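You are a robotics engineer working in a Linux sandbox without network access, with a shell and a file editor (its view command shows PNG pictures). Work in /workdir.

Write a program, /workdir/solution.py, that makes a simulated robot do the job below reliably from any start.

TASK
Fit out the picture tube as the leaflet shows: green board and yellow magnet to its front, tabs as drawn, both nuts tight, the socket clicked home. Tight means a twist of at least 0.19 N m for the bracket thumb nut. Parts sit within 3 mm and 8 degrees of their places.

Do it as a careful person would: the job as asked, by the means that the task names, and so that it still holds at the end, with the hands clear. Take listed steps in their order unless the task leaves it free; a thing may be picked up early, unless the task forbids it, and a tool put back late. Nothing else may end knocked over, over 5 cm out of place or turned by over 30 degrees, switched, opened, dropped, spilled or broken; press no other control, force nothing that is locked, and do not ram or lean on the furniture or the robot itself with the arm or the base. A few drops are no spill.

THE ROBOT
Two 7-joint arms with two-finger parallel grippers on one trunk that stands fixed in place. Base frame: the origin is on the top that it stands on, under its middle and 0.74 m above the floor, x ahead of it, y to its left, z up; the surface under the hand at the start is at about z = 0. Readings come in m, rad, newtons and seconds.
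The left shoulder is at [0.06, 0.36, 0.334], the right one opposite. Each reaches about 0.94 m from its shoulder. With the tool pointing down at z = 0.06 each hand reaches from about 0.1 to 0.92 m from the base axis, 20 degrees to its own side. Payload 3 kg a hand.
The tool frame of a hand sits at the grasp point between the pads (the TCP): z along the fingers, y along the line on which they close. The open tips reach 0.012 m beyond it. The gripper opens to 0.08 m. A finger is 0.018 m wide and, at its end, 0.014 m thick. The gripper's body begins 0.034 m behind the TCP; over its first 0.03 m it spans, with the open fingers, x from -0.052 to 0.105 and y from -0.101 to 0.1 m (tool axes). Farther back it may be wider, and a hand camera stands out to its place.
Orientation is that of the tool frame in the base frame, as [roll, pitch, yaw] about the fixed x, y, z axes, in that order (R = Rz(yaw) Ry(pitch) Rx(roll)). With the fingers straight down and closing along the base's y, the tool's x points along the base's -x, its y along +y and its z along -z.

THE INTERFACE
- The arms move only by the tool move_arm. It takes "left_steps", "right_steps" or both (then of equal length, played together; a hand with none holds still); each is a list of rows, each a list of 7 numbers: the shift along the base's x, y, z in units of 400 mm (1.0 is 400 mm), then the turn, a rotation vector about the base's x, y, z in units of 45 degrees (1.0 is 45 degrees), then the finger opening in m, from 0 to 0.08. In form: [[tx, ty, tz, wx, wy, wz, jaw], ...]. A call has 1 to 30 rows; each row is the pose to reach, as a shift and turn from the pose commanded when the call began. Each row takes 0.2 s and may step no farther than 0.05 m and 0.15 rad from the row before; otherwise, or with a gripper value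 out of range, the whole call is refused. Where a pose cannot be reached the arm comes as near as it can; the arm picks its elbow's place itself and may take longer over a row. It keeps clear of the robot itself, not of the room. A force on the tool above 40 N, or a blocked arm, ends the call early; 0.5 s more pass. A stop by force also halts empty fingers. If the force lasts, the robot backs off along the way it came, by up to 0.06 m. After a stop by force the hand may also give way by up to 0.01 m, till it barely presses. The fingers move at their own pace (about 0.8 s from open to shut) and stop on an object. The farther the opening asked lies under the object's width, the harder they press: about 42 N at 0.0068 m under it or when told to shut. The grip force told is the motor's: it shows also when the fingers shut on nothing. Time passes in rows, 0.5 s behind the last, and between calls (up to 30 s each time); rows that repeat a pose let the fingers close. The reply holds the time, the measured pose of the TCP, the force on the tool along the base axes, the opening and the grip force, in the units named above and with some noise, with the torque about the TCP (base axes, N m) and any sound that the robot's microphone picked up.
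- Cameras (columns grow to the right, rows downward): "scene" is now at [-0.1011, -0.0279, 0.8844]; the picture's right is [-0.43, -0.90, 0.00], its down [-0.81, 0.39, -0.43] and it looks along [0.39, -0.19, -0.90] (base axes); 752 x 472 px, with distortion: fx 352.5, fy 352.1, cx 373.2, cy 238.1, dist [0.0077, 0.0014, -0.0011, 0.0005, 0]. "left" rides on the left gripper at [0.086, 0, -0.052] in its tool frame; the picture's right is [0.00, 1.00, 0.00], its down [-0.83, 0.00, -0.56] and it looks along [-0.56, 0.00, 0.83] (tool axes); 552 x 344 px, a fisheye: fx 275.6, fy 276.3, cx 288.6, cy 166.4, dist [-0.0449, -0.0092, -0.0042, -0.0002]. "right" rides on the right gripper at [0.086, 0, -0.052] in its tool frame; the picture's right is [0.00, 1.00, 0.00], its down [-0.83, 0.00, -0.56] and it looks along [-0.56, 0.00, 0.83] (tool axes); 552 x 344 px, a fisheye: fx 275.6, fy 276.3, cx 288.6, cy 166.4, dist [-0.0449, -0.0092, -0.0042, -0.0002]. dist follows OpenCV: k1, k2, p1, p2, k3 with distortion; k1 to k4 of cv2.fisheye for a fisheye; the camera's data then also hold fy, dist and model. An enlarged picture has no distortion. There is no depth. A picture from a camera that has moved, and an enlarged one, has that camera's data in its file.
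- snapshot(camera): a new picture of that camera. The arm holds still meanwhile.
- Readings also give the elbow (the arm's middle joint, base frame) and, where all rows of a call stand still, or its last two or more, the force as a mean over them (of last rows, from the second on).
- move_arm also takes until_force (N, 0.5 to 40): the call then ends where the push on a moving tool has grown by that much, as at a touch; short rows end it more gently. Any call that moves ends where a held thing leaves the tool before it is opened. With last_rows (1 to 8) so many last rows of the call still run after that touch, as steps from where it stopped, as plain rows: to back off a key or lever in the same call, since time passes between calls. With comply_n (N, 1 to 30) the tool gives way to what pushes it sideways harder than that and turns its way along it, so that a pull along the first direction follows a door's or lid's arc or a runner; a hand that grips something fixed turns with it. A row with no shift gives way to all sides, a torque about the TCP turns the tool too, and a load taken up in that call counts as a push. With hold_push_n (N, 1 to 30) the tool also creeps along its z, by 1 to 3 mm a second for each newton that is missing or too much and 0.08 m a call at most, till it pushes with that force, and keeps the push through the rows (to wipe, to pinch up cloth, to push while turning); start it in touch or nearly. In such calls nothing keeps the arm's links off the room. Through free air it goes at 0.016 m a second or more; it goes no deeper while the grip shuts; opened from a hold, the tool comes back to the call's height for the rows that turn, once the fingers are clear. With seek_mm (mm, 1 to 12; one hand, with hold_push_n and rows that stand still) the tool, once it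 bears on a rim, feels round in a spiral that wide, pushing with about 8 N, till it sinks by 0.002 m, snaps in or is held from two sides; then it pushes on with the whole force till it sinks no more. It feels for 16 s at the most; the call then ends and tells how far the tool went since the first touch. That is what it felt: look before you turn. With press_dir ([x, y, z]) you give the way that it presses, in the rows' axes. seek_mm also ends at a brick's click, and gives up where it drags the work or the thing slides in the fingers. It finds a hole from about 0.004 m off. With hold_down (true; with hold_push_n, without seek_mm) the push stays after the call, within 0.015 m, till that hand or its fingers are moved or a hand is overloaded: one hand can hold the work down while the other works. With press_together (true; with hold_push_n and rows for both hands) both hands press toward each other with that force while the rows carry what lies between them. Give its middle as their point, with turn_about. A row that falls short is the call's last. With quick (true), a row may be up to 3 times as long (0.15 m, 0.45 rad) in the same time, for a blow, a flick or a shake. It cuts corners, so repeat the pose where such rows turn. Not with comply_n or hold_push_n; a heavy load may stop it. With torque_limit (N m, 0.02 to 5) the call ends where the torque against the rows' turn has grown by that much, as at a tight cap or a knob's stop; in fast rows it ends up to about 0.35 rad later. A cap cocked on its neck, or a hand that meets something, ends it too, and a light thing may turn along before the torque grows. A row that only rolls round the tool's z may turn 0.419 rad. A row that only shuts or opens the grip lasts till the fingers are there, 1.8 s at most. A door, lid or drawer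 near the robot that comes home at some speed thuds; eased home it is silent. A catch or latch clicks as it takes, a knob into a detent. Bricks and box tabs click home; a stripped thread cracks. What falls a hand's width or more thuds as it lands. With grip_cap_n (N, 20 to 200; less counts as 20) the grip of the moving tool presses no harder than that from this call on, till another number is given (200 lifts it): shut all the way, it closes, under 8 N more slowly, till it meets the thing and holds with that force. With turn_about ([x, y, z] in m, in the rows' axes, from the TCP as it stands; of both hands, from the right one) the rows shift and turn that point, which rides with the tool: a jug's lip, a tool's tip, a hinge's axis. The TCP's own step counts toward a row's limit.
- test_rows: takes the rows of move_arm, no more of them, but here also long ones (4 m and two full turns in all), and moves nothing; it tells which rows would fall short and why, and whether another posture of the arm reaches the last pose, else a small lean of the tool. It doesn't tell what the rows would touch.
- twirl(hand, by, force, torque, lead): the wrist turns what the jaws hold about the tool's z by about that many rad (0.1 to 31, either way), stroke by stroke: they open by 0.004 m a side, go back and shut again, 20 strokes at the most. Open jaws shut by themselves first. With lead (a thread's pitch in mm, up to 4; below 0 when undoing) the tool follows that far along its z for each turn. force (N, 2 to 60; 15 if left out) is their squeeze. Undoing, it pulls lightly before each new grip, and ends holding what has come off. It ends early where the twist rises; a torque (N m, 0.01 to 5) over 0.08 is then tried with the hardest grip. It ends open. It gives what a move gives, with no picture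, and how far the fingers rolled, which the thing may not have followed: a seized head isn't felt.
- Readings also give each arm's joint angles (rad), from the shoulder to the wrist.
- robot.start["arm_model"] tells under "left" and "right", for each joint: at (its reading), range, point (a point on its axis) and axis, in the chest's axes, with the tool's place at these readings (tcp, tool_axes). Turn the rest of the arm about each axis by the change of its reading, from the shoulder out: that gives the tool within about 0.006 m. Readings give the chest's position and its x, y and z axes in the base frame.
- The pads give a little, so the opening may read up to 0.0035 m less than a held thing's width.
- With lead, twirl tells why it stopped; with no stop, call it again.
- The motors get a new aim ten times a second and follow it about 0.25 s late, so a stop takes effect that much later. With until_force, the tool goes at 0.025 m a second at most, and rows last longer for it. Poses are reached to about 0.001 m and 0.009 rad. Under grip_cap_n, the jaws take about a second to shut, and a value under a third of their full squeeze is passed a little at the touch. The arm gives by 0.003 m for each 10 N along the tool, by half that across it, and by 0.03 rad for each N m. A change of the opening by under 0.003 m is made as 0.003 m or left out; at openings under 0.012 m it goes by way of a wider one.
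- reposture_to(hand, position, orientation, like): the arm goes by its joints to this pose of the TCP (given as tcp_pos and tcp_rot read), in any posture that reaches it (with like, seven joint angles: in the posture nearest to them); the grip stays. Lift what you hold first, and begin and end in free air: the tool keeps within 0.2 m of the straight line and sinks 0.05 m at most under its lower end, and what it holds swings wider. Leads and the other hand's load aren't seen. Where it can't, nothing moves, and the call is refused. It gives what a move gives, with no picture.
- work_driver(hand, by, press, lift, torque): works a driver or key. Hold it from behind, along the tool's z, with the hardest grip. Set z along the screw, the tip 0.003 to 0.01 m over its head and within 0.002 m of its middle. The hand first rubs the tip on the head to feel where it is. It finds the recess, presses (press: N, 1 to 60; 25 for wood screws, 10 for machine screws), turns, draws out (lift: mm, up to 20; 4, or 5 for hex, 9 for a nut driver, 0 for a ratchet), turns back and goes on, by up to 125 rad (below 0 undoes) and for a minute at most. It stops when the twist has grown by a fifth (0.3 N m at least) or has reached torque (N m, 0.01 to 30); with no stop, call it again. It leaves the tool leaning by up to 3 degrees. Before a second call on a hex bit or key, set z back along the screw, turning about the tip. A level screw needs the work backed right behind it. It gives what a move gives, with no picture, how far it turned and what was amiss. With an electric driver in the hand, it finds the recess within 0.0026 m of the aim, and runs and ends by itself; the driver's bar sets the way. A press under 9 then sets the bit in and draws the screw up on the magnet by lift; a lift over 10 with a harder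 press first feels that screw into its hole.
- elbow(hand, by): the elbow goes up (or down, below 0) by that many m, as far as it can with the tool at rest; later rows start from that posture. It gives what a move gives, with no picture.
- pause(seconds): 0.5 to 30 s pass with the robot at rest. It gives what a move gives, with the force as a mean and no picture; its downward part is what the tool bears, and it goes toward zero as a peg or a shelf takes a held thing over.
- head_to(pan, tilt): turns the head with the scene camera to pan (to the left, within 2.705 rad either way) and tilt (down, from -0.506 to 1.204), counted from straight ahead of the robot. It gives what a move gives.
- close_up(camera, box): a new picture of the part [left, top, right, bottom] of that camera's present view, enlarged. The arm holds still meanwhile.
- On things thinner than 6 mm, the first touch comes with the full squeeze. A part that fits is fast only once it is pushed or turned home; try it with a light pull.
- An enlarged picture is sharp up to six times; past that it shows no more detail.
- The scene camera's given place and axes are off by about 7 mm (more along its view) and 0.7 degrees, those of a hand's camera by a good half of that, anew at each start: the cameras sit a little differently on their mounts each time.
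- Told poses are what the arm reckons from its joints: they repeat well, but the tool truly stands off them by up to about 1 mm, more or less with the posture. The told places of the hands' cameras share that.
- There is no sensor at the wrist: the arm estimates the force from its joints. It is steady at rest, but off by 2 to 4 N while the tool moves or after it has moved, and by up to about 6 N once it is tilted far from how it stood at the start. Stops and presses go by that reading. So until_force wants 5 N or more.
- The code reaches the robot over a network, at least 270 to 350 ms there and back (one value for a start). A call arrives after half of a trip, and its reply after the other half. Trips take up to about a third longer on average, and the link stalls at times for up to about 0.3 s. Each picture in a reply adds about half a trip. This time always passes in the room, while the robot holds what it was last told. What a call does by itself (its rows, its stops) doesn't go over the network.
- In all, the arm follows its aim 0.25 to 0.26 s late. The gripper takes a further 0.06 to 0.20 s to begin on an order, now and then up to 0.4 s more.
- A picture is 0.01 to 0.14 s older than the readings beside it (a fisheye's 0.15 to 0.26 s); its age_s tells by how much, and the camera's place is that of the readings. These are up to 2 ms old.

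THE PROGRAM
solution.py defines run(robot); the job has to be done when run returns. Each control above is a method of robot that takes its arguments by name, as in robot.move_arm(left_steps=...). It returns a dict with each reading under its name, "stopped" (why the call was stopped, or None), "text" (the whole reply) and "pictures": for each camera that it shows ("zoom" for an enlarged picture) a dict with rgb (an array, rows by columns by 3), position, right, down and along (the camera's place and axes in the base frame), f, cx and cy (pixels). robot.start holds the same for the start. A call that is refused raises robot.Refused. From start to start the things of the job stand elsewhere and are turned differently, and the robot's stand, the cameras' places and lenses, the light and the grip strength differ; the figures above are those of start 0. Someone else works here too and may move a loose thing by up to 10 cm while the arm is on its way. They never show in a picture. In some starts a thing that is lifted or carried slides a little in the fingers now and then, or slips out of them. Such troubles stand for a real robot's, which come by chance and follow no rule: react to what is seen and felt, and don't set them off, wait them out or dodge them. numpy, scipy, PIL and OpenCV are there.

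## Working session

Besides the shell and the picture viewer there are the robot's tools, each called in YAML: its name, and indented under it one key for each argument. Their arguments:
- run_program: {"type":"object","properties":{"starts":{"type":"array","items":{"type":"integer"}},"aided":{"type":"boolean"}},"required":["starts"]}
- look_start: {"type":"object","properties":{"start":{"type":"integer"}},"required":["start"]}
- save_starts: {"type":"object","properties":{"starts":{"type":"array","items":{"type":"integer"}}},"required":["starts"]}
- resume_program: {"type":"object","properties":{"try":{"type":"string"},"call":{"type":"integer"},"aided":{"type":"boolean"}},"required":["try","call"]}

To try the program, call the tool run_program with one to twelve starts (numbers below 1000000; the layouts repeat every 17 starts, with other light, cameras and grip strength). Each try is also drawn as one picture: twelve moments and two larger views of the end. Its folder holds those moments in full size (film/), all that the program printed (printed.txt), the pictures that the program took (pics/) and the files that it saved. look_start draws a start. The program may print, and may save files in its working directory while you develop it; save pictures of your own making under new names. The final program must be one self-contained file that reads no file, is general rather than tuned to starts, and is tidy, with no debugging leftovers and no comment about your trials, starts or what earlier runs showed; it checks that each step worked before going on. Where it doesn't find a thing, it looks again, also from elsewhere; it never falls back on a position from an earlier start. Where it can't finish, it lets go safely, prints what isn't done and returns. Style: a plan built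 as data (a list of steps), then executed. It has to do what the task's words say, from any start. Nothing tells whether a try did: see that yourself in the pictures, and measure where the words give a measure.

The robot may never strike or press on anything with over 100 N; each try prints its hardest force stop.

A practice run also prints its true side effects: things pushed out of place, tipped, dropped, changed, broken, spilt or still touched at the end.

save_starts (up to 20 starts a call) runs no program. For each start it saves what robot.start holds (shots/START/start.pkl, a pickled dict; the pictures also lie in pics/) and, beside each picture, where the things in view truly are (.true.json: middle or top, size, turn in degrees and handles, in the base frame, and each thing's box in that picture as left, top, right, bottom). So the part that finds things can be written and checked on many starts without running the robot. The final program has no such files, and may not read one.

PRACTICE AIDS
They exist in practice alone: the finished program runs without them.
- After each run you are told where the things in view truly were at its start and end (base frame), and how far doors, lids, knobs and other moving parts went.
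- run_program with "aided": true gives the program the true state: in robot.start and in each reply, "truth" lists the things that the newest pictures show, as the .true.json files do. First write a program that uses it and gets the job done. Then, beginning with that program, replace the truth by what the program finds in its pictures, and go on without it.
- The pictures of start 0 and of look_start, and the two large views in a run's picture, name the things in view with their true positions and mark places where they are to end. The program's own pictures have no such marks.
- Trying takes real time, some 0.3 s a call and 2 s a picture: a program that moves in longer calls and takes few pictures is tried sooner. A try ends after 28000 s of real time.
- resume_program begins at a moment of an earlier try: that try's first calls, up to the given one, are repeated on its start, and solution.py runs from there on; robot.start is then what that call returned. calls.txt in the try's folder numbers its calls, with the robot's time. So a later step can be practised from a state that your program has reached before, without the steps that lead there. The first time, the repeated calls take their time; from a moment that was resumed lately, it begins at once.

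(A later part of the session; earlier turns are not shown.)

```bash
cd /workdir; python3 -c "
import json,pickle,numpy as np
for s in range(17):
    T={}
    for c in ['scene','right','left']:
        for t in json.load(open(f'shots/{s}/pics/000_{c}.true.json'))['things']:
            T[(t['name'],tuple(t['centre']))]=t
    st=pickle.load(open(f'shots/{s}/start.pkl','rb'))
    print('== start',s,st['left_tcp_pos'],st['right_tcp_pos'],st['head pan, tilt'],st['pictures']['scene']['position'],st['chest position'])
    for k,t in sorted(T.items()): print('   ',t['name'],t['centre'],t['size'],t['yaw'],t['tilt'], {a:b for a,b in t.items() if a not in ('name','centre','size','yaw','tilt','box','foot_top_z')})
"
python3 -c "
from PIL import Image
W=Image.new('RGB',(752*3,472*3))
for k in range(2):
  for i in range(9):
    s=k*9+i
    if s<17: W.paste(Image.open(f'/workdir/shots/{s}/pics/000_scene.png'),((i%3)*752,(i//3)*472))
  W.save(f'/workdir/pics/m{k}.png')
"
```

```text
== start 0 [0.548, -0.0774, 0.312] [0.2892, -0.4381, 0.3371] [-0.443, 1.122] [-0.1011 -0.0279  0.8844] [-0.0001, 0.0001, 0.334]
    blue centring ring [0.391, -0.087, 0.004] [0.034, 0.048, 0.008] -178.0 0 {}
    bracket rest [0.315, -0.539, 0.007] [0.044, 0.09, 0.014] -86.0 0 {}
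    bracket thumb nut [0.157, -0.523, 0.007] [0.026, 0.026, 0.014] -157.0 0 {}
    bracket thumb nut [0.291, -0.635, 0.007] [0.026, 0.026, 0.014] -96.0 0 {}
    deflection yoke [0.171, -0.202, 0.016] [0.054, 0.055, 0.032] -148.0 0 {}
    detent star [0.32, 0.01, 0.006] [0.043, 0.043, 0.012] -90.0 0 {}
    focus magnet [0.29, -0.191, 0.007] [0.045, 0.045, 0.014] -97.0 0 {}
    ion trap [0.351, -0.161, 0.005] [0.029, 0.04, 0.01] -19.0 0 {}
    neck socket [0.364, -0.63, 0.009] [0.026, 0.026, 0.018] -165.0 0 {}
    picture tube [0.257, -0.4, 0.086] [0.16, 0.116, 0.172] -90.0 0 {}
    picture tube leaflet [0.595, -0.362, 0.133] [0.42, 0.193, 0.265] -99.0 0 {}
    red centring ring [0.4, -0.429, 0.004] [0.034, 0.048, 0.008] -141.0 0 {}
    rubber cushion ring [0.406, -0.335, 0.004] [0.042, 0.042, 0.008] 113.0 0 {}
    tall glass tube [0.229, -0.698, 0.053] [0.034, 0.034, 0.1] -90.0 0 {}
    turret leaflet [0.564, 0.23, 0.133] [0.42, 0.193, 0.265] -90.0 0 {}
    yoke bracket [0.315, -0.539, 0.017] [0.156, 0.038, 0.005] 4.0 0 {}
== start 1 [0.4834, -0.0473, 0.3611] [0.3516, -0.3821, 0.2924] [-0.717, 1.182] [-0.1145 -0.0397  0.8806] [-0.0001, -0.0002, 0.3339]
    black metal tube [0.229, -0.598, 0.036] [0.031, 0.031, 0.066] -90.0 0 {}
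    blue centring ring [0.155, -0.15, 0.004] [0.034, 0.048, 0.008] -177.0 0 {}
    bracket rest [0.271, -0.389, 0.007] [0.044, 0.09, 0.014] -98.0 0 {}
    bracket thumb nut [0.179, -0.461, 0.007] [0.026, 0.026, 0.014] -74.0 0 {}
    bracket thumb nut [0.286, -0.461, 0.007] [0.026, 0.026, 0.014] -102.0 0 {}
    deflection yoke [0.066, -0.154, 0.016] [0.054, 0.055, 0.032] -62.0 0 {}
    focus magnet [0.214, -0.097, 0.007] [0.045, 0.045, 0.014] -96.0 0 {}
    ion trap [0.288, 0.028, 0.005] [0.029, 0.04, 0.01] -23.0 0 {}
    neck socket [0.378, -0.471, 0.009] [0.026, 0.026, 0.018] -89.0 0 {}
    picture tube [0.257, -0.25, 0.086] [0.16, 0.116, 0.172] -90.0 0 {}
    picture tube leaflet [0.55, -0.211, 0.133] [0.42, 0.193, 0.265] -101.0 0 {}
    red centring ring [0.344, -0.07, 0.004] [0.034, 0.048, 0.008] 168.0 0 {}
    rubber cushion ring [0.097, -0.021, 0.004] [0.042, 0.042, 0.008] -6.0 0 {}
    tall glass tube [0.229, -0.548, 0.053] [0.034, 0.034, 0.1] -90.0 0 {}
    yellow coil can [0.177, -0.548, 0.037] [0.022, 0.022, 0.06] -90.0 0 {}
    yoke bracket [0.271, -0.389, 0.017] [0.156, 0.038, 0.005] -8.0 0 {}
== start 2 [0.5569, -0.0541, 0.3546] [0.4057, -0.5355, 0.3107] [-0.649, 1.04] [-0.1033 -0.0431  0.89  ] [-0.0001, 0.0002, 0.3341]
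    blue centring ring [0.333, -0.135, 0.004] [0.034, 0.048, 0.008] 161.0 0 {}
    bracket rest [0.229, -0.592, 0.007] [0.044, 0.09, 0.014] -89.0 0 {}
    bracket thumb nut [0.136, -0.655, 0.007] [0.026, 0.026, 0.014] -100.0 0 {}
    bracket thumb nut [0.367, -0.535, 0.007] [0.026, 0.026, 0.014] -90.0 0 {}
    deflection yoke [0.328, -0.3, 0.016] [0.054, 0.055, 0.032] -166.0 0 {}
    focus magnet [0.178, -0.274, 0.007] [0.045, 0.045, 0.014] -73.0 0 {}
    ion trap [0.354, -0.478, 0.005] [0.029, 0.04, 0.01] 49.0 0 {}
    neck socket [0.398, -0.674, 0.009] [0.026, 0.026, 0.018] -108.0 0 {}
    picture tube [0.257, -0.45, 0.086] [0.16, 0.116, 0.172] -90.0 0 {}
    picture tube leaflet [0.559, -0.512, 0.133] [0.42, 0.193, 0.265] -94.0 0 {}
    red centring ring [0.274, -0.22, 0.004] [0.034, 0.048, 0.008] 91.0 0 {}
    rubber cushion ring [0.378, -0.391, 0.004] [0.042, 0.042, 0.008] -2.0 0 {}
    tall glass tube [0.229, -0.748, 0.053] [0.034, 0.034, 0.1] -90.0 0 {}
    turret leaflet [0.564, 0.18, 0.133] [0.42, 0.193, 0.265] -90.0 0 {}
    yellow coil can [0.177, -0.748, 0.037] [0.022, 0.022, 0.06] -90.0 0 {}
    yoke bracket [0.229, -0.592, 0.017] [0.156, 0.038, 0.005] 1.0 0 {}
== start 3 [0.576, -0.1145, 0.3181] [0.4081, -0.5662, 0.37] [-0.531, 1.089] [-0.1018 -0.0343  0.8866] [-0.0002, 0.0, 0.3342]
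    black metal tube [0.229, -0.748, 0.036] [0.031, 0.031, 0.066] -90.0 0 {}
    blue centring ring [0.426, -0.275, 0.004] [0.034, 0.048, 0.008] -93.0 0 {}
    bracket rest [0.28, -0.535, 0.007] [0.044, 0.09, 0.014] -90.0 0 {}
    bracket thumb nut [0.159, -0.621, 0.007] [0.026, 0.026, 0.014] -60.0 0 {}
    bracket thumb nut [0.226, -0.591, 0.007] [0.026, 0.026, 0.014] -68.0 0 {}
    deflection yoke [0.393, -0.436, 0.016] [0.054, 0.055, 0.032] 155.0 0 {}
    focus magnet [0.246, -0.079, 0.007] [0.045, 0.045, 0.014] -59.0 0 {}
    ion trap [0.345, -0.148, 0.005] [0.029, 0.04, 0.01] 108.0 0 {}
    neck socket [0.405, -0.545, 0.009] [0.026, 0.026, 0.018] -57.0 0 {}
    picture tube [0.257, -0.4, 0.086] [0.16, 0.116, 0.172] -90.0 0 {}
    picture tube leaflet [0.602, -0.439, 0.133] [0.42, 0.193, 0.265] -94.0 0 {}
    red centring ring [0.059, -0.113, 0.004] [0.034, 0.048, 0.008] -63.0 0 {}
    rubber cushion ring [0.195, -0.255, 0.004] [0.042, 0.042, 0.008] -76.0 0 {}
    tall glass tube [0.229, -0.698, 0.053] [0.034, 0.034, 0.1] -90.0 0 {}
    turret leaflet [0.564, 0.23, 0.133] [0.42, 0.193, 0.265] -90.0 0 {}
    yoke bracket [0.28, -0.535, 0.017] [0.156, 0.038, 0.005] 0.0 0 {}
== start 4 [0.5559, -0.0664, 0.3552] [0.3745, -0.5578, 0.3107] [-0.435, 1.129] [-0.1015 -0.0272  0.884 ] [-0.0, -0.0001, 0.334]
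    black metal tube [0.229, -0.598, 0.036] [0.031, 0.031, 0.066] -90.0 0 {}
    blue centring ring [0.441, -0.165, 0.004] [0.034, 0.048, 0.008] 17.0 0 {}
    bracket thumb nut [0.208, -0.455, 0.007] [0.026, 0.026, 0.014] -112.0 0 {}
    bracket thumb nut [0.372, -0.366, 0.007] [0.026, 0.026, 0.014] -53.0 0 {}
    chassis leaflet [0.414, -0.815, 0.133] [0.42, 0.193, 0.265] -90.0 0 {}
    deflection yoke [0.161, -0.094, 0.016] [0.054, 0.055, 0.032] 77.0 0 {}
    focus magnet [0.307, 0.013, 0.007] [0.045, 0.045, 0.014] 51.0 0 {}
    ion trap [0.199, 0.017, 0.005] [0.029, 0.04, 0.01] -37.0 0 {}
    neck socket [0.44, -0.341, 0.009] [0.026, 0.026, 0.018] -64.0 0 {}
    picture tube leaflet [0.591, -0.136, 0.133] [0.42, 0.193, 0.265] -88.0 0 {}
    red centring ring [0.397, -0.011, 0.004] [0.034, 0.048, 0.008] -139.0 0 {}
    red metal tube [0.177, -0.598, 0.036] [0.031, 0.031, 0.066] -90.0 0 {}
    rubber cushion ring [0.137, -0.216, 0.004] [0.042, 0.042, 0.008] -107.0 0 {}
    tall glass tube [0.229, -0.548, 0.053] [0.034, 0.034, 0.1] -90.0 0 {}
    yellow coil can [0.177, -0.548, 0.037] [0.022, 0.022, 0.06] -90.0 0 {}
    yoke bracket [0.255, -0.381, 0.017] [0.156, 0.038, 0.005] 7.0 0 {}
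== start 5 [0.611, -0.0343, 0.3462] [0.3263, -0.4723, 0.3642] [-0.965, 1.201] [-0.1265 -0.0483  0.8795] [0.0001, 0.0, 0.3339]
    black metal tube [0.229, -0.698, 0.036] [0.031, 0.031, 0.066] -90.0 0 {}
    blue centring ring [0.388, -0.379, 0.004] [0.034, 0.048, 0.008] 103.0 0 {}
    bracket rest [0.358, -0.482, 0.007] [0.044, 0.09, 0.014] -81.0 0 {}
    bracket thumb nut [0.204, -0.482, 0.007] [0.026, 0.026, 0.014] -112.0 0 {}
    bracket thumb nut [0.246, -0.548, 0.007] [0.026, 0.026, 0.014] -89.0 0 {}
    deflection yoke [0.13, -0.474, 0.016] [0.054, 0.055, 0.032] -32.0 0 {}
    focus magnet [0.237, -0.066, 0.007] [0.045, 0.045, 0.014] -99.0 0 {}
    ion trap [0.284, -0.233, 0.005] [0.029, 0.04, 0.01] -119.0 0 {}
    neck socket [0.404, -0.564, 0.009] [0.026, 0.026, 0.018] -65.0 0 {}
    picture tube [0.257, -0.35, 0.086] [0.16, 0.116, 0.172] -90.0 0 {}
    picture tube leaflet [0.587, -0.298, 0.133] [0.42, 0.193, 0.265] -81.0 0 {}
    red centring ring [0.338, -0.142, 0.004] [0.034, 0.048, 0.008] -62.0 0 {}
    rubber cushion ring [0.083, 0.009, 0.004] [0.042, 0.042, 0.008] -99.0 0 {}
    tall glass tube [0.229, -0.648, 0.053] [0.034, 0.034, 0.1] -90.0 0 {}
    yellow coil can [0.177, -0.648, 0.037] [0.022, 0.022, 0.06] -90.0 0 {}
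    yoke bracket [0.358, -0.482, 0.017] [0.156, 0.038, 0.005] 9.0 0 {}
== start 6 [0.5557, -0.0665, 0.3257] [0.0689, -0.7797, 0.2756] [-0.585, 1.031] [-0.1001 -0.0397  0.8906] [-0.0002, -0.0001, 0.334]
    blue centring ring [0.338, -0.216, 0.004] [0.034, 0.048, 0.008] 5.0 0 {}
    bracket thumb nut [0.169, -0.584, 0.007] [0.026, 0.026, 0.014] 66.0 0 {}
    bracket thumb nut [0.186, -0.525, 0.007] [0.026, 0.026, 0.014] -98.0 0 {}
    deflection yoke [0.118, -0.239, 0.016] [0.054, 0.055, 0.032] 33.0 0 {}
    fluted knob [0.021, -0.748, 0.025] [0.03, 0.03, 0.02] -90.0 0 {}
    focus magnet [0.24, -0.237, 0.007] [0.045, 0.045, 0.014] -15.0 0 {}
    ion trap [0.415, -0.271, 0.005] [0.029, 0.04, 0.01] -50.0 0 {}
    miniature tube [0.073, -0.698, 0.035] [0.018, 0.018, 0.054] -90.0 0 {}
    miniature tube [0.125, -0.748, 0.035] [0.018, 0.018, 0.054] -90.0 0 {}
    neck socket [0.332, -0.622, 0.009] [0.026, 0.026, 0.018] -147.0 0 {}
    red centring ring [0.083, -0.477, 0.004] [0.034, 0.048, 0.008] -103.0 0 {}
    red metal tube [0.177, -0.748, 0.036] [0.031, 0.031, 0.066] -90.0 0 {}
    rubber cushion ring [0.382, -0.399, 0.004] [0.042, 0.042, 0.008] -21.0 0 {}
    tube shield [0.073, -0.748, 0.043] [0.026, 0.025, 0.056] -90.0 0 {}
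    tube shield [0.125, -0.698, 0.043] [0.026, 0.025, 0.056] -90.0 0 {}
    yoke bracket [0.306, -0.526, 0.017] [0.156, 0.038, 0.005] -2.0 0 {}
== start 7 [0.5368, -0.0054, 0.3167] [0.4385, -0.462, 0.3517] [-0.527, 1.086] [-0.1013 -0.0342  0.8868] [0.0002, -0.0, 0.3339]
    blue centring ring [0.352, -0.031, 0.004] [0.034, 0.048, 0.008] 162.0 0 {}
    bracket rest [0.28, -0.485, 0.007] [0.044, 0.09, 0.014] -87.0 0 {}
    bracket thumb nut [0.196, -0.554, 0.007] [0.026, 0.026, 0.014] 15.0 0 {}
    deflection yoke [0.381, -0.324, 0.016] [0.054, 0.055, 0.032] 122.0 0 {}
    detent star [0.32, 0.06, 0.006] [0.043, 0.043, 0.012] -90.0 0 {}
    focus magnet [0.225, -0.087, 0.007] [0.045, 0.045, 0.014] -78.0 0 {}
    ion trap [0.381, -0.16, 0.005] [0.029, 0.04, 0.01] 165.0 0 {}
    neck socket [0.361, -0.548, 0.009] [0.026, 0.026, 0.018] -91.0 0 {}
    picture tube [0.257, -0.35, 0.086] [0.16, 0.116, 0.172] -90.0 0 {}
    picture tube leaflet [0.558, -0.398, 0.133] [0.42, 0.193, 0.265] -82.0 0 {}
    red centring ring [0.284, -0.072, 0.004] [0.034, 0.048, 0.008] 180.0 0 {}
    retaining plate [0.31, 0.145, 0.007] [0.06, 0.06, 0.014] -90.0 0 {}
    rubber cushion ring [0.169, -0.179, 0.004] [0.042, 0.042, 0.008] 70.0 0 {}
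    tall glass tube [0.229, -0.648, 0.053] [0.034, 0.034, 0.1] -90.0 0 {}
    turret leaflet [0.564, 0.28, 0.133] [0.42, 0.193, 0.265] -90.0 0 {}
    yoke bracket [0.28, -0.485, 0.017] [0.156, 0.038, 0.005] 3.0 0 {}
== start 8 [0.5271, -0.0114, 0.2924] [0.3278, -0.4148, 0.3673] [-0.81, 1.108] [-0.1144 -0.0479  0.8853] [0.0002, -0.0001, 0.334]
    blue centring ring [0.422, -0.282, 0.004] [0.034, 0.048, 0.008] 166.0 0 {}
    bracket rest [0.312, -0.474, 0.007] [0.044, 0.09, 0.014] -91.0 0 {}
    bracket thumb nut [0.153, -0.421, 0.007] [0.026, 0.026, 0.014] 22.0 0 {}
    bracket thumb nut [0.19, -0.543, 0.007] [0.026, 0.026, 0.014] -175.0 0 {}
    deflection yoke [0.072, -0.215, 0.016] [0.054, 0.055, 0.032] -34.0 0 {}
    detent star [0.32, 0.06, 0.006] [0.043, 0.043, 0.012] -90.0 0 {}
    focus magnet [0.098, -0.059, 0.007] [0.045, 0.045, 0.014] -147.0 0 {}
    ion trap [0.253, -0.066, 0.005] [0.029, 0.04, 0.01] -100.0 0 {}
    neck socket [0.427, -0.525, 0.009] [0.026, 0.026, 0.018] -84.0 0 {}
    picture tube [0.257, -0.35, 0.086] [0.16, 0.116, 0.172] -90.0 0 {}
    picture tube leaflet [0.584, -0.304, 0.133] [0.42, 0.193, 0.265] -96.0 0 {}
    red centring ring [0.228, -0.206, 0.004] [0.034, 0.048, 0.008] -96.0 0 {}
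    retaining plate [0.31, 0.145, 0.007] [0.06, 0.06, 0.014] -90.0 0 {}
    rubber cushion ring [0.338, -0.161, 0.004] [0.042, 0.042, 0.008] -13.0 0 {}
    turret leaflet [0.564, 0.28, 0.133] [0.42, 0.193, 0.265] -90.0 0 {}
    yoke bracket [0.312, -0.474, 0.017] [0.156, 0.038, 0.005] -1.0 0 {}
== start 9 [0.4785, -0.0796, 0.3629] [0.338, -0.4838, 0.3567] [-0.494, 1.147] [-0.1025 -0.0312  0.8776] [-0.0001, 0.0002, 0.334]
    black metal tube [0.229, -0.698, 0.036] [0.031, 0.031, 0.066] -90.0 0 {}
    blue centring ring [0.183, -0.198, 0.004] [0.034, 0.048, 0.008] 128.0 0 {}
    bracket rest [0.35, -0.484, 0.007] [0.044, 0.09, 0.014] -77.0 0 {}
    bracket thumb nut [0.205, -0.553, 0.007] [0.026, 0.026, 0.014] -107.0 0 {}
    bracket thumb nut [0.257, -0.571, 0.007] [0.026, 0.026, 0.014] -87.0 0 {}
    deflection yoke [0.272, -0.212, 0.016] [0.054, 0.055, 0.032] 73.0 0 {}
    focus magnet [0.261, -0.136, 0.007] [0.045, 0.045, 0.014] -96.0 0 {}
    ion trap [0.355, -0.161, 0.005] [0.029, 0.04, 0.01] 87.0 0 {}
    neck socket [0.235, -0.5, 0.009] [0.026, 0.026, 0.018] 95.0 0 {}
    picture tube [0.257, -0.35, 0.086] [0.16, 0.116, 0.172] -90.0 0 {}
    picture tube leaflet [0.588, -0.283, 0.133] [0.42, 0.193, 0.265] -88.0 0 {}
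    red centring ring [0.375, -0.24, 0.004] [0.034, 0.048, 0.008] 98.0 0 {}
    rubber cushion ring [0.117, -0.044, 0.004] [0.042, 0.042, 0.008] 128.0 0 {}
    tall glass tube [0.229, -0.648, 0.053] [0.034, 0.034, 0.1] -90.0 0 {}
    yellow coil can [0.177, -0.648, 0.037] [0.022, 0.022, 0.06] -90.0 0 {}
    yoke bracket [0.35, -0.484, 0.017] [0.156, 0.038, 0.005] 13.0 0 {}
== start 10 [0.478, -0.0836, 0.3688] [0.3439, -0.5266, 0.3242] [-0.464, 1.058] [-0.0975 -0.0313  0.8888] [-0.0001, -0.0, 0.3341]
    black metal tube [0.229, -0.748, 0.036] [0.031, 0.031, 0.066] -90.0 0 {}
    blue centring ring [0.433, -0.224, 0.004] [0.034, 0.048, 0.008] -9.0 0 {}
    bracket rest [0.253, -0.542, 0.007] [0.044, 0.09, 0.014] -90.0 0 {}
    bracket thumb nut [0.13, -0.484, 0.007] [0.026, 0.026, 0.014] 13.0 0 {}
    bracket thumb nut [0.248, -0.624, 0.007] [0.026, 0.026, 0.014] -88.0 0 {}
    deflection yoke [0.232, -0.263, 0.016] [0.054, 0.055, 0.032] 98.0 0 {}
    focus magnet [0.297, -0.183, 0.007] [0.045, 0.045, 0.014] -110.0 0 {}
    ion trap [0.382, -0.409, 0.005] [0.029, 0.04, 0.01] 113.0 0 {}
    neck socket [0.413, -0.577, 0.009] [0.026, 0.026, 0.018] 100.0 0 {}
    picture tube [0.257, -0.4, 0.086] [0.16, 0.116, 0.172] -90.0 0 {}
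    picture tube leaflet [0.61, -0.44, 0.133] [0.42, 0.193, 0.265] -92.0 0 {}
    red centring ring [0.42, -0.058, 0.004] [0.034, 0.048, 0.008] 151.0 0 {}
    rubber cushion ring [0.458, -0.392, 0.004] [0.042, 0.042, 0.008] 89.0 0 {}
    tall glass tube [0.229, -0.698, 0.053] [0.034, 0.034, 0.1] -90.0 0 {}
    yellow coil can [0.177, -0.698, 0.037] [0.022, 0.022, 0.06] -90.0 0 {}
    yoke bracket [0.253, -0.542, 0.017] [0.156, 0.038, 0.005] 0.0 0 {}
== start 11 [0.6539, -0.012, 0.3263] [0.355, -0.4998, 0.2735] [-0.937, 1.166] [-0.1235 -0.0497  0.8817] [0.0001, -0.0001, 0.334]
    black metal tube [0.229, -0.698, 0.036] [0.031, 0.031, 0.066] -90.0 0 {}
    blue centring ring [0.417, -0.097, 0.004] [0.034, 0.048, 0.008] 31.0 0 {}
    bracket rest [0.249, -0.482, 0.007] [0.044, 0.09, 0.014] -94.0 0 {}
    bracket thumb nut [0.167, -0.555, 0.007] [0.026, 0.026, 0.014] -102.0 0 {}
    bracket thumb nut [0.238, -0.57, 0.007] [0.026, 0.026, 0.014] -74.0 0 {}
    deflection yoke [0.397, -0.2, 0.016] [0.054, 0.055, 0.032] 121.0 0 {}
    focus magnet [0.275, -0.047, 0.007] [0.045, 0.045, 0.014] -100.0 0 {}
    ion trap [0.186, -0.036, 0.005] [0.029, 0.04, 0.01] -62.0 0 {}
    neck socket [0.379, -0.446, 0.009] [0.026, 0.026, 0.018] -141.0 0 {}
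    picture tube [0.257, -0.35, 0.086] [0.16, 0.116, 0.172] -90.0 0 {}
    picture tube leaflet [0.587, -0.318, 0.133] [0.42, 0.193, 0.265] -92.0 0 {}
    red centring ring [0.405, -0.385, 0.004] [0.034, 0.048, 0.008] 57.0 0 {}
    rubber cushion ring [0.157, -0.099, 0.004] [0.042, 0.042, 0.008] 14.0 0 {}
    tall glass tube [0.229, -0.648, 0.053] [0.034, 0.034, 0.1] -90.0 0 {}
    yellow coil can [0.177, -0.648, 0.037] [0.022, 0.022, 0.06] -90.0 0 {}
    yoke bracket [0.249, -0.482, 0.017] [0.156, 0.038, 0.005] -4.0 0 {}
== start 12 [0.4851, -0.016, 0.2962] [0.4103, -0.4838, 0.3704] [-1.096, 1.201] [-0.133  -0.0524  0.8796] [-0.0001, 0.0002, 0.3341]
    blue centring ring [0.05, -0.19, 0.004] [0.034, 0.048, 0.008] -170.0 0 {}
    bracket rest [0.276, -0.472, 0.007] [0.044, 0.09, 0.014] -87.0 0 {}
    bracket thumb nut [0.221, -0.571, 0.007] [0.026, 0.026, 0.014] -96.0 0 {}
    bracket thumb nut [0.415, -0.474, 0.007] [0.026, 0.026, 0.014] 105.0 0 {}
    channel knob [0.24, 0.045, 0.01] [0.038, 0.038, 0.02] -90.0 0 {}
    deflection yoke [0.132, -0.493, 0.016] [0.054, 0.055, 0.032] 146.0 0 {}
    detent star [0.32, 0.06, 0.006] [0.043, 0.043, 0.012] -90.0 0 {}
    focus magnet [0.276, -0.097, 0.007] [0.045, 0.045, 0.014] -62.0 0 {}
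    ion trap [0.295, -0.177, 0.005] [0.029, 0.04, 0.01] 54.0 0 {}
    neck socket [0.302, -0.573, 0.009] [0.026, 0.026, 0.018] -59.0 0 {}
    picture tube leaflet [0.592, -0.467, 0.133] [0.42, 0.193, 0.265] -98.0 0 {}
    red centring ring [0.4, -0.195, 0.004] [0.034, 0.048, 0.008] 91.0 0 {}
    retaining plate [0.31, 0.145, 0.007] [0.06, 0.06, 0.014] -90.0 0 {}
    rubber cushion ring [0.402, -0.352, 0.004] [0.042, 0.042, 0.008] 114.0 0 {}
    turret leaflet [0.564, 0.28, 0.133] [0.42, 0.193, 0.265] -90.0 0 {}
    yoke bracket [0.276, -0.472, 0.017] [0.156, 0.038, 0.005] 3.0 0 {}
== start 13 [0.5571, -0.0543, 0.3181] [0.3264, -0.4547, 0.3482] [-0.799, 1.105] [-0.1137 -0.0477  0.8855] [-0.0, 0.0001, 0.3341]
    blue centring ring [0.298, -0.125, 0.004] [0.034, 0.048, 0.008] 169.0 0 {}
    bracket rest [0.199, -0.578, 0.007] [0.044, 0.09, 0.014] -99.0 0 {}
    bracket thumb nut [0.152, -0.672, 0.007] [0.026, 0.026, 0.014] 74.0 0 {}
    bracket thumb nut [0.386, -0.647, 0.007] [0.026, 0.026, 0.014] -81.0 0 {}
    deflection yoke [0.313, -0.298, 0.016] [0.054, 0.055, 0.032] 14.0 0 {}
    detent star [0.32, -0.04, 0.006] [0.043, 0.043, 0.012] -90.0 0 {}
    focus magnet [0.141, -0.26, 0.007] [0.045, 0.045, 0.014] -115.0 0 {}
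    ion trap [0.431, -0.35, 0.005] [0.029, 0.04, 0.01] 65.0 0 {}
    neck socket [0.447, -0.512, 0.009] [0.026, 0.026, 0.018] 156.0 0 {}
    picture tube [0.257, -0.45, 0.086] [0.16, 0.116, 0.172] -90.0 0 {}
    picture tube leaflet [0.597, -0.497, 0.133] [0.42, 0.193, 0.265] -96.0 0 {}
    red centring ring [0.386, -0.441, 0.004] [0.034, 0.048, 0.008] -131.0 0 {}
    retaining plate [0.31, 0.045, 0.007] [0.06, 0.06, 0.014] -90.0 0 {}
    rubber cushion ring [0.024, -0.182, 0.004] [0.042, 0.042, 0.008] 174.0 0 {}
    turret leaflet [0.564, 0.18, 0.133] [0.42, 0.193, 0.265] -90.0 0 {}
    yoke bracket [0.199, -0.578, 0.017] [0.156, 0.038, 0.005] -9.0 0 {}
== start 14 [0.5952, -0.0994, 0.3038] [0.0692, -0.78, 0.2902] [-1.051, 1.201] [-0.1307 -0.051   0.8796] [0.0001, -0.0001, 0.334]
    blue centring ring [0.239, -0.03, 0.004] [0.034, 0.048, 0.008] 87.0 0 {}
    bracket thumb nut [0.227, -0.541, 0.007] [0.026, 0.026, 0.014] 167.0 0 {}
    bracket thumb nut [0.38, -0.485, 0.007] [0.026, 0.026, 0.014] -116.0 0 {}
    deflection yoke [0.127, -0.498, 0.016] [0.054, 0.055, 0.032] -137.0 0 {}
    fluted knob [0.021, -0.698, 0.025] [0.03, 0.03, 0.02] -90.0 0 {}
    focus magnet [0.24, -0.173, 0.007] [0.045, 0.045, 0.014] 122.0 0 {}
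    ion trap [0.404, -0.216, 0.005] [0.029, 0.04, 0.01] -153.0 0 {}
    miniature tube [0.073, -0.648, 0.035] [0.018, 0.018, 0.054] -90.0 0 {}
    miniature tube [0.125, -0.698, 0.035] [0.018, 0.018, 0.054] -90.0 0 {}
    neck socket [0.294, -0.592, 0.009] [0.026, 0.026, 0.018] -66.0 0 {}
    red centring ring [0.401, -0.335, 0.004] [0.034, 0.048, 0.008] 107.0 0 {}
    red metal tube [0.177, -0.698, 0.036] [0.031, 0.031, 0.066] -90.0 0 {}
    rubber cushion ring [0.32, -0.191, 0.004] [0.042, 0.042, 0.008] -84.0 0 {}
    tube shield [0.073, -0.698, 0.043] [0.026, 0.025, 0.056] -90.0 0 {}
    tube shield [0.125, -0.648, 0.043] [0.026, 0.025, 0.056] -90.0 0 {}
    yoke bracket [0.264, -0.482, 0.017] [0.156, 0.038, 0.005] 4.0 0 {}
== start 15 [0.5503, -0.1036, 0.3267] [0.4316, -0.5099, 0.2837] [-0.794, 1.105] [-0.1134 -0.0473  0.8856] [0.0, 0.0, 0.334]
    blue centring ring [0.366, -0.227, 0.004] [0.034, 0.048, 0.008] 73.0 0 {}
    bracket rest [0.224, -0.584, 0.007] [0.044, 0.09, 0.014] -83.0 0 {}
    bracket thumb nut [0.174, -0.661, 0.007] [0.026, 0.026, 0.014] -92.0 0 {}
    bracket thumb nut [0.336, -0.581, 0.007] [0.026, 0.026, 0.014] -172.0 0 {}
    deflection yoke [0.266, -0.306, 0.016] [0.054, 0.055, 0.032] -91.0 0 {}
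    detent star [0.32, -0.04, 0.006] [0.043, 0.043, 0.012] -90.0 0 {}
    focus magnet [0.166, -0.137, 0.007] [0.045, 0.045, 0.014] -115.0 0 {}
    ion trap [0.353, -0.296, 0.005] [0.029, 0.04, 0.01] 81.0 0 {}
    neck socket [0.391, -0.546, 0.009] [0.026, 0.026, 0.018] -86.0 0 {}
    picture tube [0.257, -0.45, 0.086] [0.16, 0.116, 0.172] -90.0 0 {}
    picture tube leaflet [0.568, -0.399, 0.133] [0.42, 0.193, 0.265] -103.0 0 {}
    red centring ring [0.306, -0.137, 0.004] [0.034, 0.048, 0.008] -54.0 0 {}
    rubber cushion ring [0.294, -0.23, 0.004] [0.042, 0.042, 0.008] 54.0 0 {}
    tall glass tube [0.229, -0.748, 0.053] [0.034, 0.034, 0.1] -90.0 0 {}
    turret leaflet [0.564, 0.18, 0.133] [0.42, 0.193, 0.265] -90.0 0 {}
    yoke bracket [0.224, -0.584, 0.017] [0.156, 0.038, 0.005] 7.0 0 {}
== start 16 [0.5608, -0.0589, 0.3519] [0.4323, -0.5082, 0.3697] [-0.688, 1.148] [-0.1112 -0.04    0.8828] [-0.0, 0.0001, 0.3339]
    black metal tube [0.229, -0.698, 0.036] [0.031, 0.031, 0.066] -90.0 0 {}
    blue centring ring [0.137, -0.194, 0.004] [0.034, 0.048, 0.008] 114.0 0 {}
    bracket rest [0.238, -0.492, 0.007] [0.044, 0.09, 0.014] -89.0 0 {}
    bracket thumb nut [0.22, -0.572, 0.007] [0.026, 0.026, 0.014] -60.0 0 {}
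    bracket thumb nut [0.379, -0.442, 0.007] [0.026, 0.026, 0.014] -87.0 0 {}
    deflection yoke [0.341, -0.207, 0.016] [0.054, 0.055, 0.032] -11.0 0 {}
    focus magnet [0.249, -0.037, 0.007] [0.045, 0.045, 0.014] -99.0 0 {}
    ion trap [0.33, -0.124, 0.005] [0.029, 0.04, 0.01] -153.0 0 {}
    neck socket [0.375, -0.579, 0.009] [0.026, 0.026, 0.018] -58.0 0 {}
    picture tube [0.257, -0.35, 0.086] [0.16, 0.116, 0.172] -90.0 0 {}
    picture tube leaflet [0.585, -0.355, 0.133] [0.42, 0.193, 0.265] -92.0 0 {}
    red centring ring [0.087, -0.011, 0.004] [0.034, 0.048, 0.008] -76.0 0 {}
    rubber cushion ring [0.211, -0.224, 0.004] [0.042, 0.042, 0.008] 96.0 0 {}
    tall glass tube [0.229, -0.648, 0.053] [0.034, 0.034, 0.1] -90.0 0 {}
    turret leaflet [0.564, 0.28, 0.133] [0.42, 0.193, 0.265] -90.0 0 {}
    yoke bracket [0.238, -0.492, 0.017] [0.156, 0.038, 0.005] 1.0 0 {}
```

View /workdir/pics/m0.png

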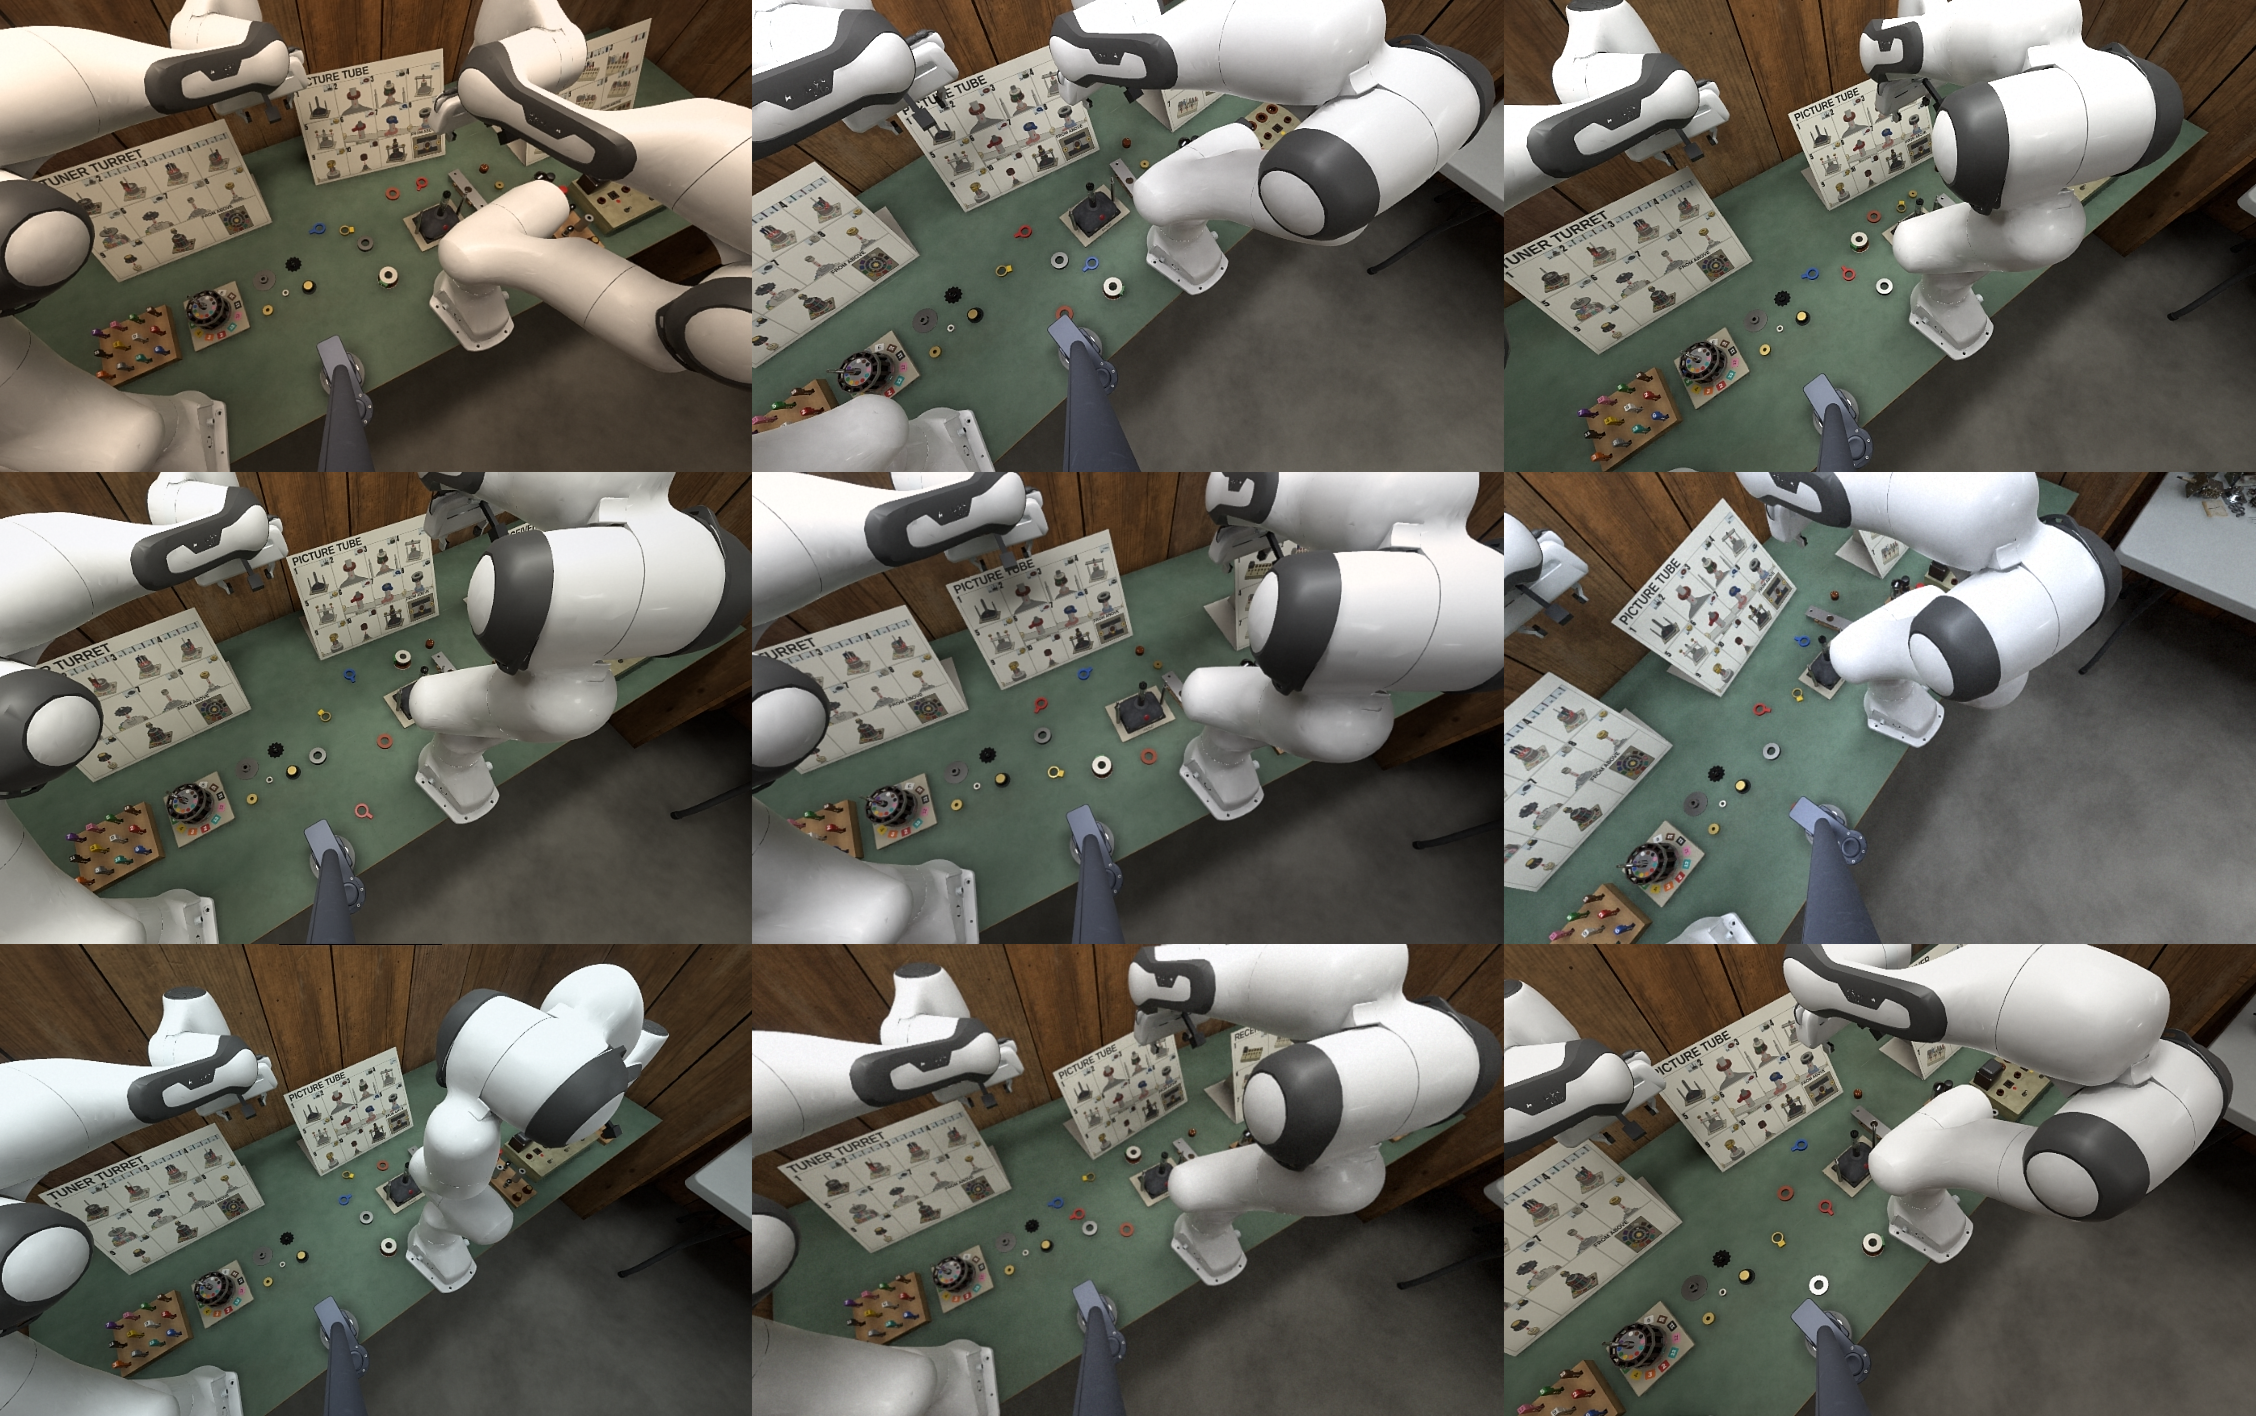

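```bash
cd /workdir; mkdir -p dev; cat > dev/base0.py <<'EOF'
import numpy as np, pickle, time
from scipy.spatial.transform import Rotation as Rot
from PIL import Image
def Rz(a): return Rot.from_euler('z',a,degrees=True).as_matrix()
DOWN=np.diag([-1.,1,-1])
def tool(yaw=0,pitch=0):
    return Rz(yaw)@Rot.from_euler('y',-pitch,degrees=True).as_matrix()@DOWN
class Arm:
    def __init__(s,robot,hand):
        s.r=robot; s.h=hand; st=robot.start
        s.p=np.array(st[hand+'_tcp_pos']); s.R=Rot.from_euler('xyz',st[hand+'_tcp_rot']).as_matrix(); s.jaw=0.08
    def go(s,p=None,R=None,jaw=None,step=0.04,**kw):
        p=s.p if p is None else np.array(p,float); R=s.R if R is None else R
        jaw=s.jaw if jaw is None else jaw
        d=p-s.p; w=Rot.from_matrix(R@s.R.T).as_rotvec()
        n=int(max(1,np.ceil(np.linalg.norm(d)/step),np.ceil(np.linalg.norm(w)/0.14)))
        assert n<=30
        rows=[list(d*(i+1)/n/0.4)+list(w*(i+1)/n/(np.pi/4))+[jaw] for i in range(n)]
        o=s.r.move_arm(**{s.h+'_steps':[[float(x) for x in r] for r in rows]},**kw)
        s.p=p; s.R=R; s.jaw=jaw
        print(s.h,'go',p.round(4),o[s.h+'_tcp_pos'],o[s.h+'_tcp_rot'],o['stopped'],list(o['pictures']))
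        return o
def save(o,name):
    for c,p in o['pictures'].items():
        Image.fromarray(p['rgb']).save(f'{name}_{c}.png')
    pickle.dump(o,open(name+'.pkl','wb'))
EOF
cat dev/base0.py > solution.py; cat >> solution.py <<'EOF'
def run(robot):
    R=Arm(robot,'right'); L=Arm(robot,'left')
    print(dir(robot))
    o=L.go([0.35,0.3,0.35]); print(o['text'])
    o=R.go([0.40,-0.34,0.28],tool(-9,35)); print(o['text'])
    o=robot.snapshot(camera='right'); save(o,'leaf'); print(o['text'], o.keys())
    for i,b in enumerate([[60,0,500,344],[60,0,300,180],[260,0,500,180],[60,160,300,344],[260,160,500,344]]):
        o=robot.close_up(camera='right',box=b); save(o,f'leafz{i}'); print(o['text'],{k:(v if k!='rgb' else v.shape) for k,v in o['pictures']['zoom'].items()})
    o=R.go([0.30,-0.40,0.28],tool(0,-10))
    o=robot.snapshot(camera='right'); save(o,'top')
    o=robot.close_up(camera='right',box=[150,0,430,200]); save(o,f'topz')
    o=robot.close_up(camera='scene',box=[300,150,520,300]); save(o,f'scenez')
EOF
```

```text
(no output)
```

run_program:
  starts: [0]
  aided: true

```text
start 0: the program ran to its end; ended at 13 s after 12 calls; force stops 0; side effects: none; picture: runs/002_start0/film.png
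truly, at the start (base frame, m): rubber cushion ring middle [0.406, -0.335, 0.004], turned 113.0 degrees; deflection yoke middle [0.171, -0.202, 0.016], turned -148.0 degrees; yoke bracket middle [0.315, -0.539, 0.017], turned 4.0 degrees; red centring ring middle [0.4, -0.429, 0.004], turned -141.0 degrees; blue centring ring middle [0.391, -0.087, 0.004], turned -178.0 degrees; focus magnet middle [0.29, -0.191, 0.007], turned -97.0 degrees; ion trap middle [0.351, -0.161, 0.005], turned -19.0 degrees; bracket thumb nut middle [0.157, -0.523, 0.007], turned -157.0 degrees; bracket thumb nut middle [0.291, -0.635, 0.007], turned -96.0 degrees; neck socket middle [0.364, -0.63, 0.009], turned -165.0 degrees; picture tube middle [0.257, -0.4, 0.086], turned -90.0 degrees; bracket rest middle [0.315, -0.539, 0.007], turned -86.0 degrees; picture tube leaflet middle [0.595, -0.362, 0.133], turned -99.0 degrees; turret leaflet middle [0.564, 0.23, 0.133], turned -90.0 degrees; tall glass tube middle [0.229, -0.698, 0.053], turned -90.0 degrees; detent star middle [0.32, 0.01, 0.006], turned -90.0 degrees
truly, at the end (base frame, m): rubber cushion ring middle [0.406, -0.335, 0.004], turned 113.0 degrees; deflection yoke middle [0.171, -0.202, 0.016], turned -148.0 degrees; yoke bracket middle [0.315, -0.539, 0.017], turned 4.0 degrees; red centring ring middle [0.4, -0.429, 0.004], turned -141.0 degrees; blue centring ring middle [0.391, -0.087, 0.004], turned -178.0 degrees; focus magnet middle [0.29, -0.191, 0.007], turned -97.0 degrees; ion trap middle [0.351, -0.161, 0.005], turned -19.0 degrees; bracket thumb nut middle [0.157, -0.523, 0.007], turned -157.0 degrees; bracket thumb nut middle [0.291, -0.635, 0.007], turned -96.0 degrees; neck socket middle [0.364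, -0.63, 0.009], turned -165.0 degrees; picture tube middle [0.257, -0.4, 0.086], turned -90.0 degrees; brown channel strip middle [0.324, 0.35, 0.039], turned -90.0 degrees; bracket rest middle [0.315, -0.539, 0.007], turned -86.0 degrees; red channel strip middle [0.274, 0.35, 0.039], turned -90.0 degrees; green channel strip middle [0.324, 0.39, 0.039], turned -90.0 degrees; white channel strip middle [0.274, 0.39, 0.039], turned -90.0 degrees
01, -0.05, -0.06]
left_width: 0.0801
left_gripper_force: 0.1
left_joint angles: [0.38, -0.855, -0.155, 2.751, -0.12, 1.244, 0.319]
left_elbow: [-0.107, 0.4409, 0.603]
right_tcp_pos: [0.3714, -0.3654, 0.2947]
right_tcp_rot: [-3.135, 0.454, 3.032]
right_contact_force: [-0.7, 0.5, 0.8]
right_ft_torque: [0.03, 0.1, -0.22]
right_width: 0.0801
right_gripper_force: 0.1
right_joint angles: [0.798, -1.436, -0.874, 3.033, -1.222, 1.213, 0.902]
right_elbow: [-0.1079, -0.623, 0.4289]
right hand out of reach, approached as far as the arm can: row 4 (row 4: the arm would meet the robot's body; short by 0.009 m and 0.035 rad)
right joints allow a turn about the tool's z of: [1.047, -0.175]
chest position: [-0.0, 0.0001, 0.334]
chest axes: [[1.0, 0.0004, 0.0], [-0.0004, 1.0, 0.0], [0.0, 0.0, 1.0]]
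head pan, tilt: [-0.443, 1.122]
taken dict_keys(['stopped', 'text', 'taken', 'truth', 'pictures'])
0.56 times; it has an f, cx and cy of its own {'position': array([ 0.2715, -0.355 ,  0.3034]), 'right': array([ 0.1134,  0.9935, -0.0051]), 'down': array([ 0.4949, -0.052 ,  0.8674]), 'along': array([ 0.8615, -0.1009, -0.4976]), 'f': 154.5, 'cx': 331.3, 'cy': 220.4, 'age_s': 0.175, 'rgb': (552, 552, 3)}
1.19 times; it has an f, cx and cy of its own {'position': array([ 0.2715, -0.355 ,  0.3034]), 'right': array([ 0.1134,  0.9935, -0.0051]), 'down': array([ 0.4949, -0.052 ,  0.8673]), 'along': array([ 0.8615, -0.1009, -0.4976]), 'f': 327.6, 'cx': 535.9, 'cy': 459.1, 'age_s': 0.165, 'rgb': (552, 552, 3)}
1.36 times; it has an f, cx and cy of its own {'position': array([ 0.2715, -0.355 ,  0.3034]), 'right': array([ 0.1134,  0.9935, -0.0051]), 'down': array([ 0.4949, -0.052 ,  0.8673]), 'along': array([ 0.8615, -0.1009, -0.4976]), 'f': 374.8, 'cx': 45.5, 'cy': 462.3, 'age_s': 0.164, 'rgb': (552, 552, 3)}
0.91 times; it has an f, cx and cy of its own {'position': array([ 0.2715, -0.355 ,  0.3034]), 'right': array([ 0.1134,  0.9935, -0.0051]), 'down': array([ 0.4949, -0.052 ,  0.8674]), 'along': array([ 0.8615, -0.1009, -0.4976]), 'f': 251.6, 'cx': 539.3, 'cy': 12.3, 'age_s': 0.177, 'rgb': (552, 552, 3)}
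1.29 times; it has an f, cx and cy of its own {'position': array([ 0.2715, -0.355 ,  0.3034]), 'right': array([ 0.1134,  0.9935, -0.0051]), 'down': array([ 0.4949, -0.052 ,  0.8674]), 'along': array([ 0.8615, -0.1009, -0.4976]), 'f': 355.7, 'cx': 44.3, 'cy': 68.6, 'age_s': 0.154, 'rgb': (552, 552, 3)}
right go [ 0.3  -0.4   0.28] [0.2717, -0.4251, 0.2953] [3.117, -0.328, -3.099] None []
```

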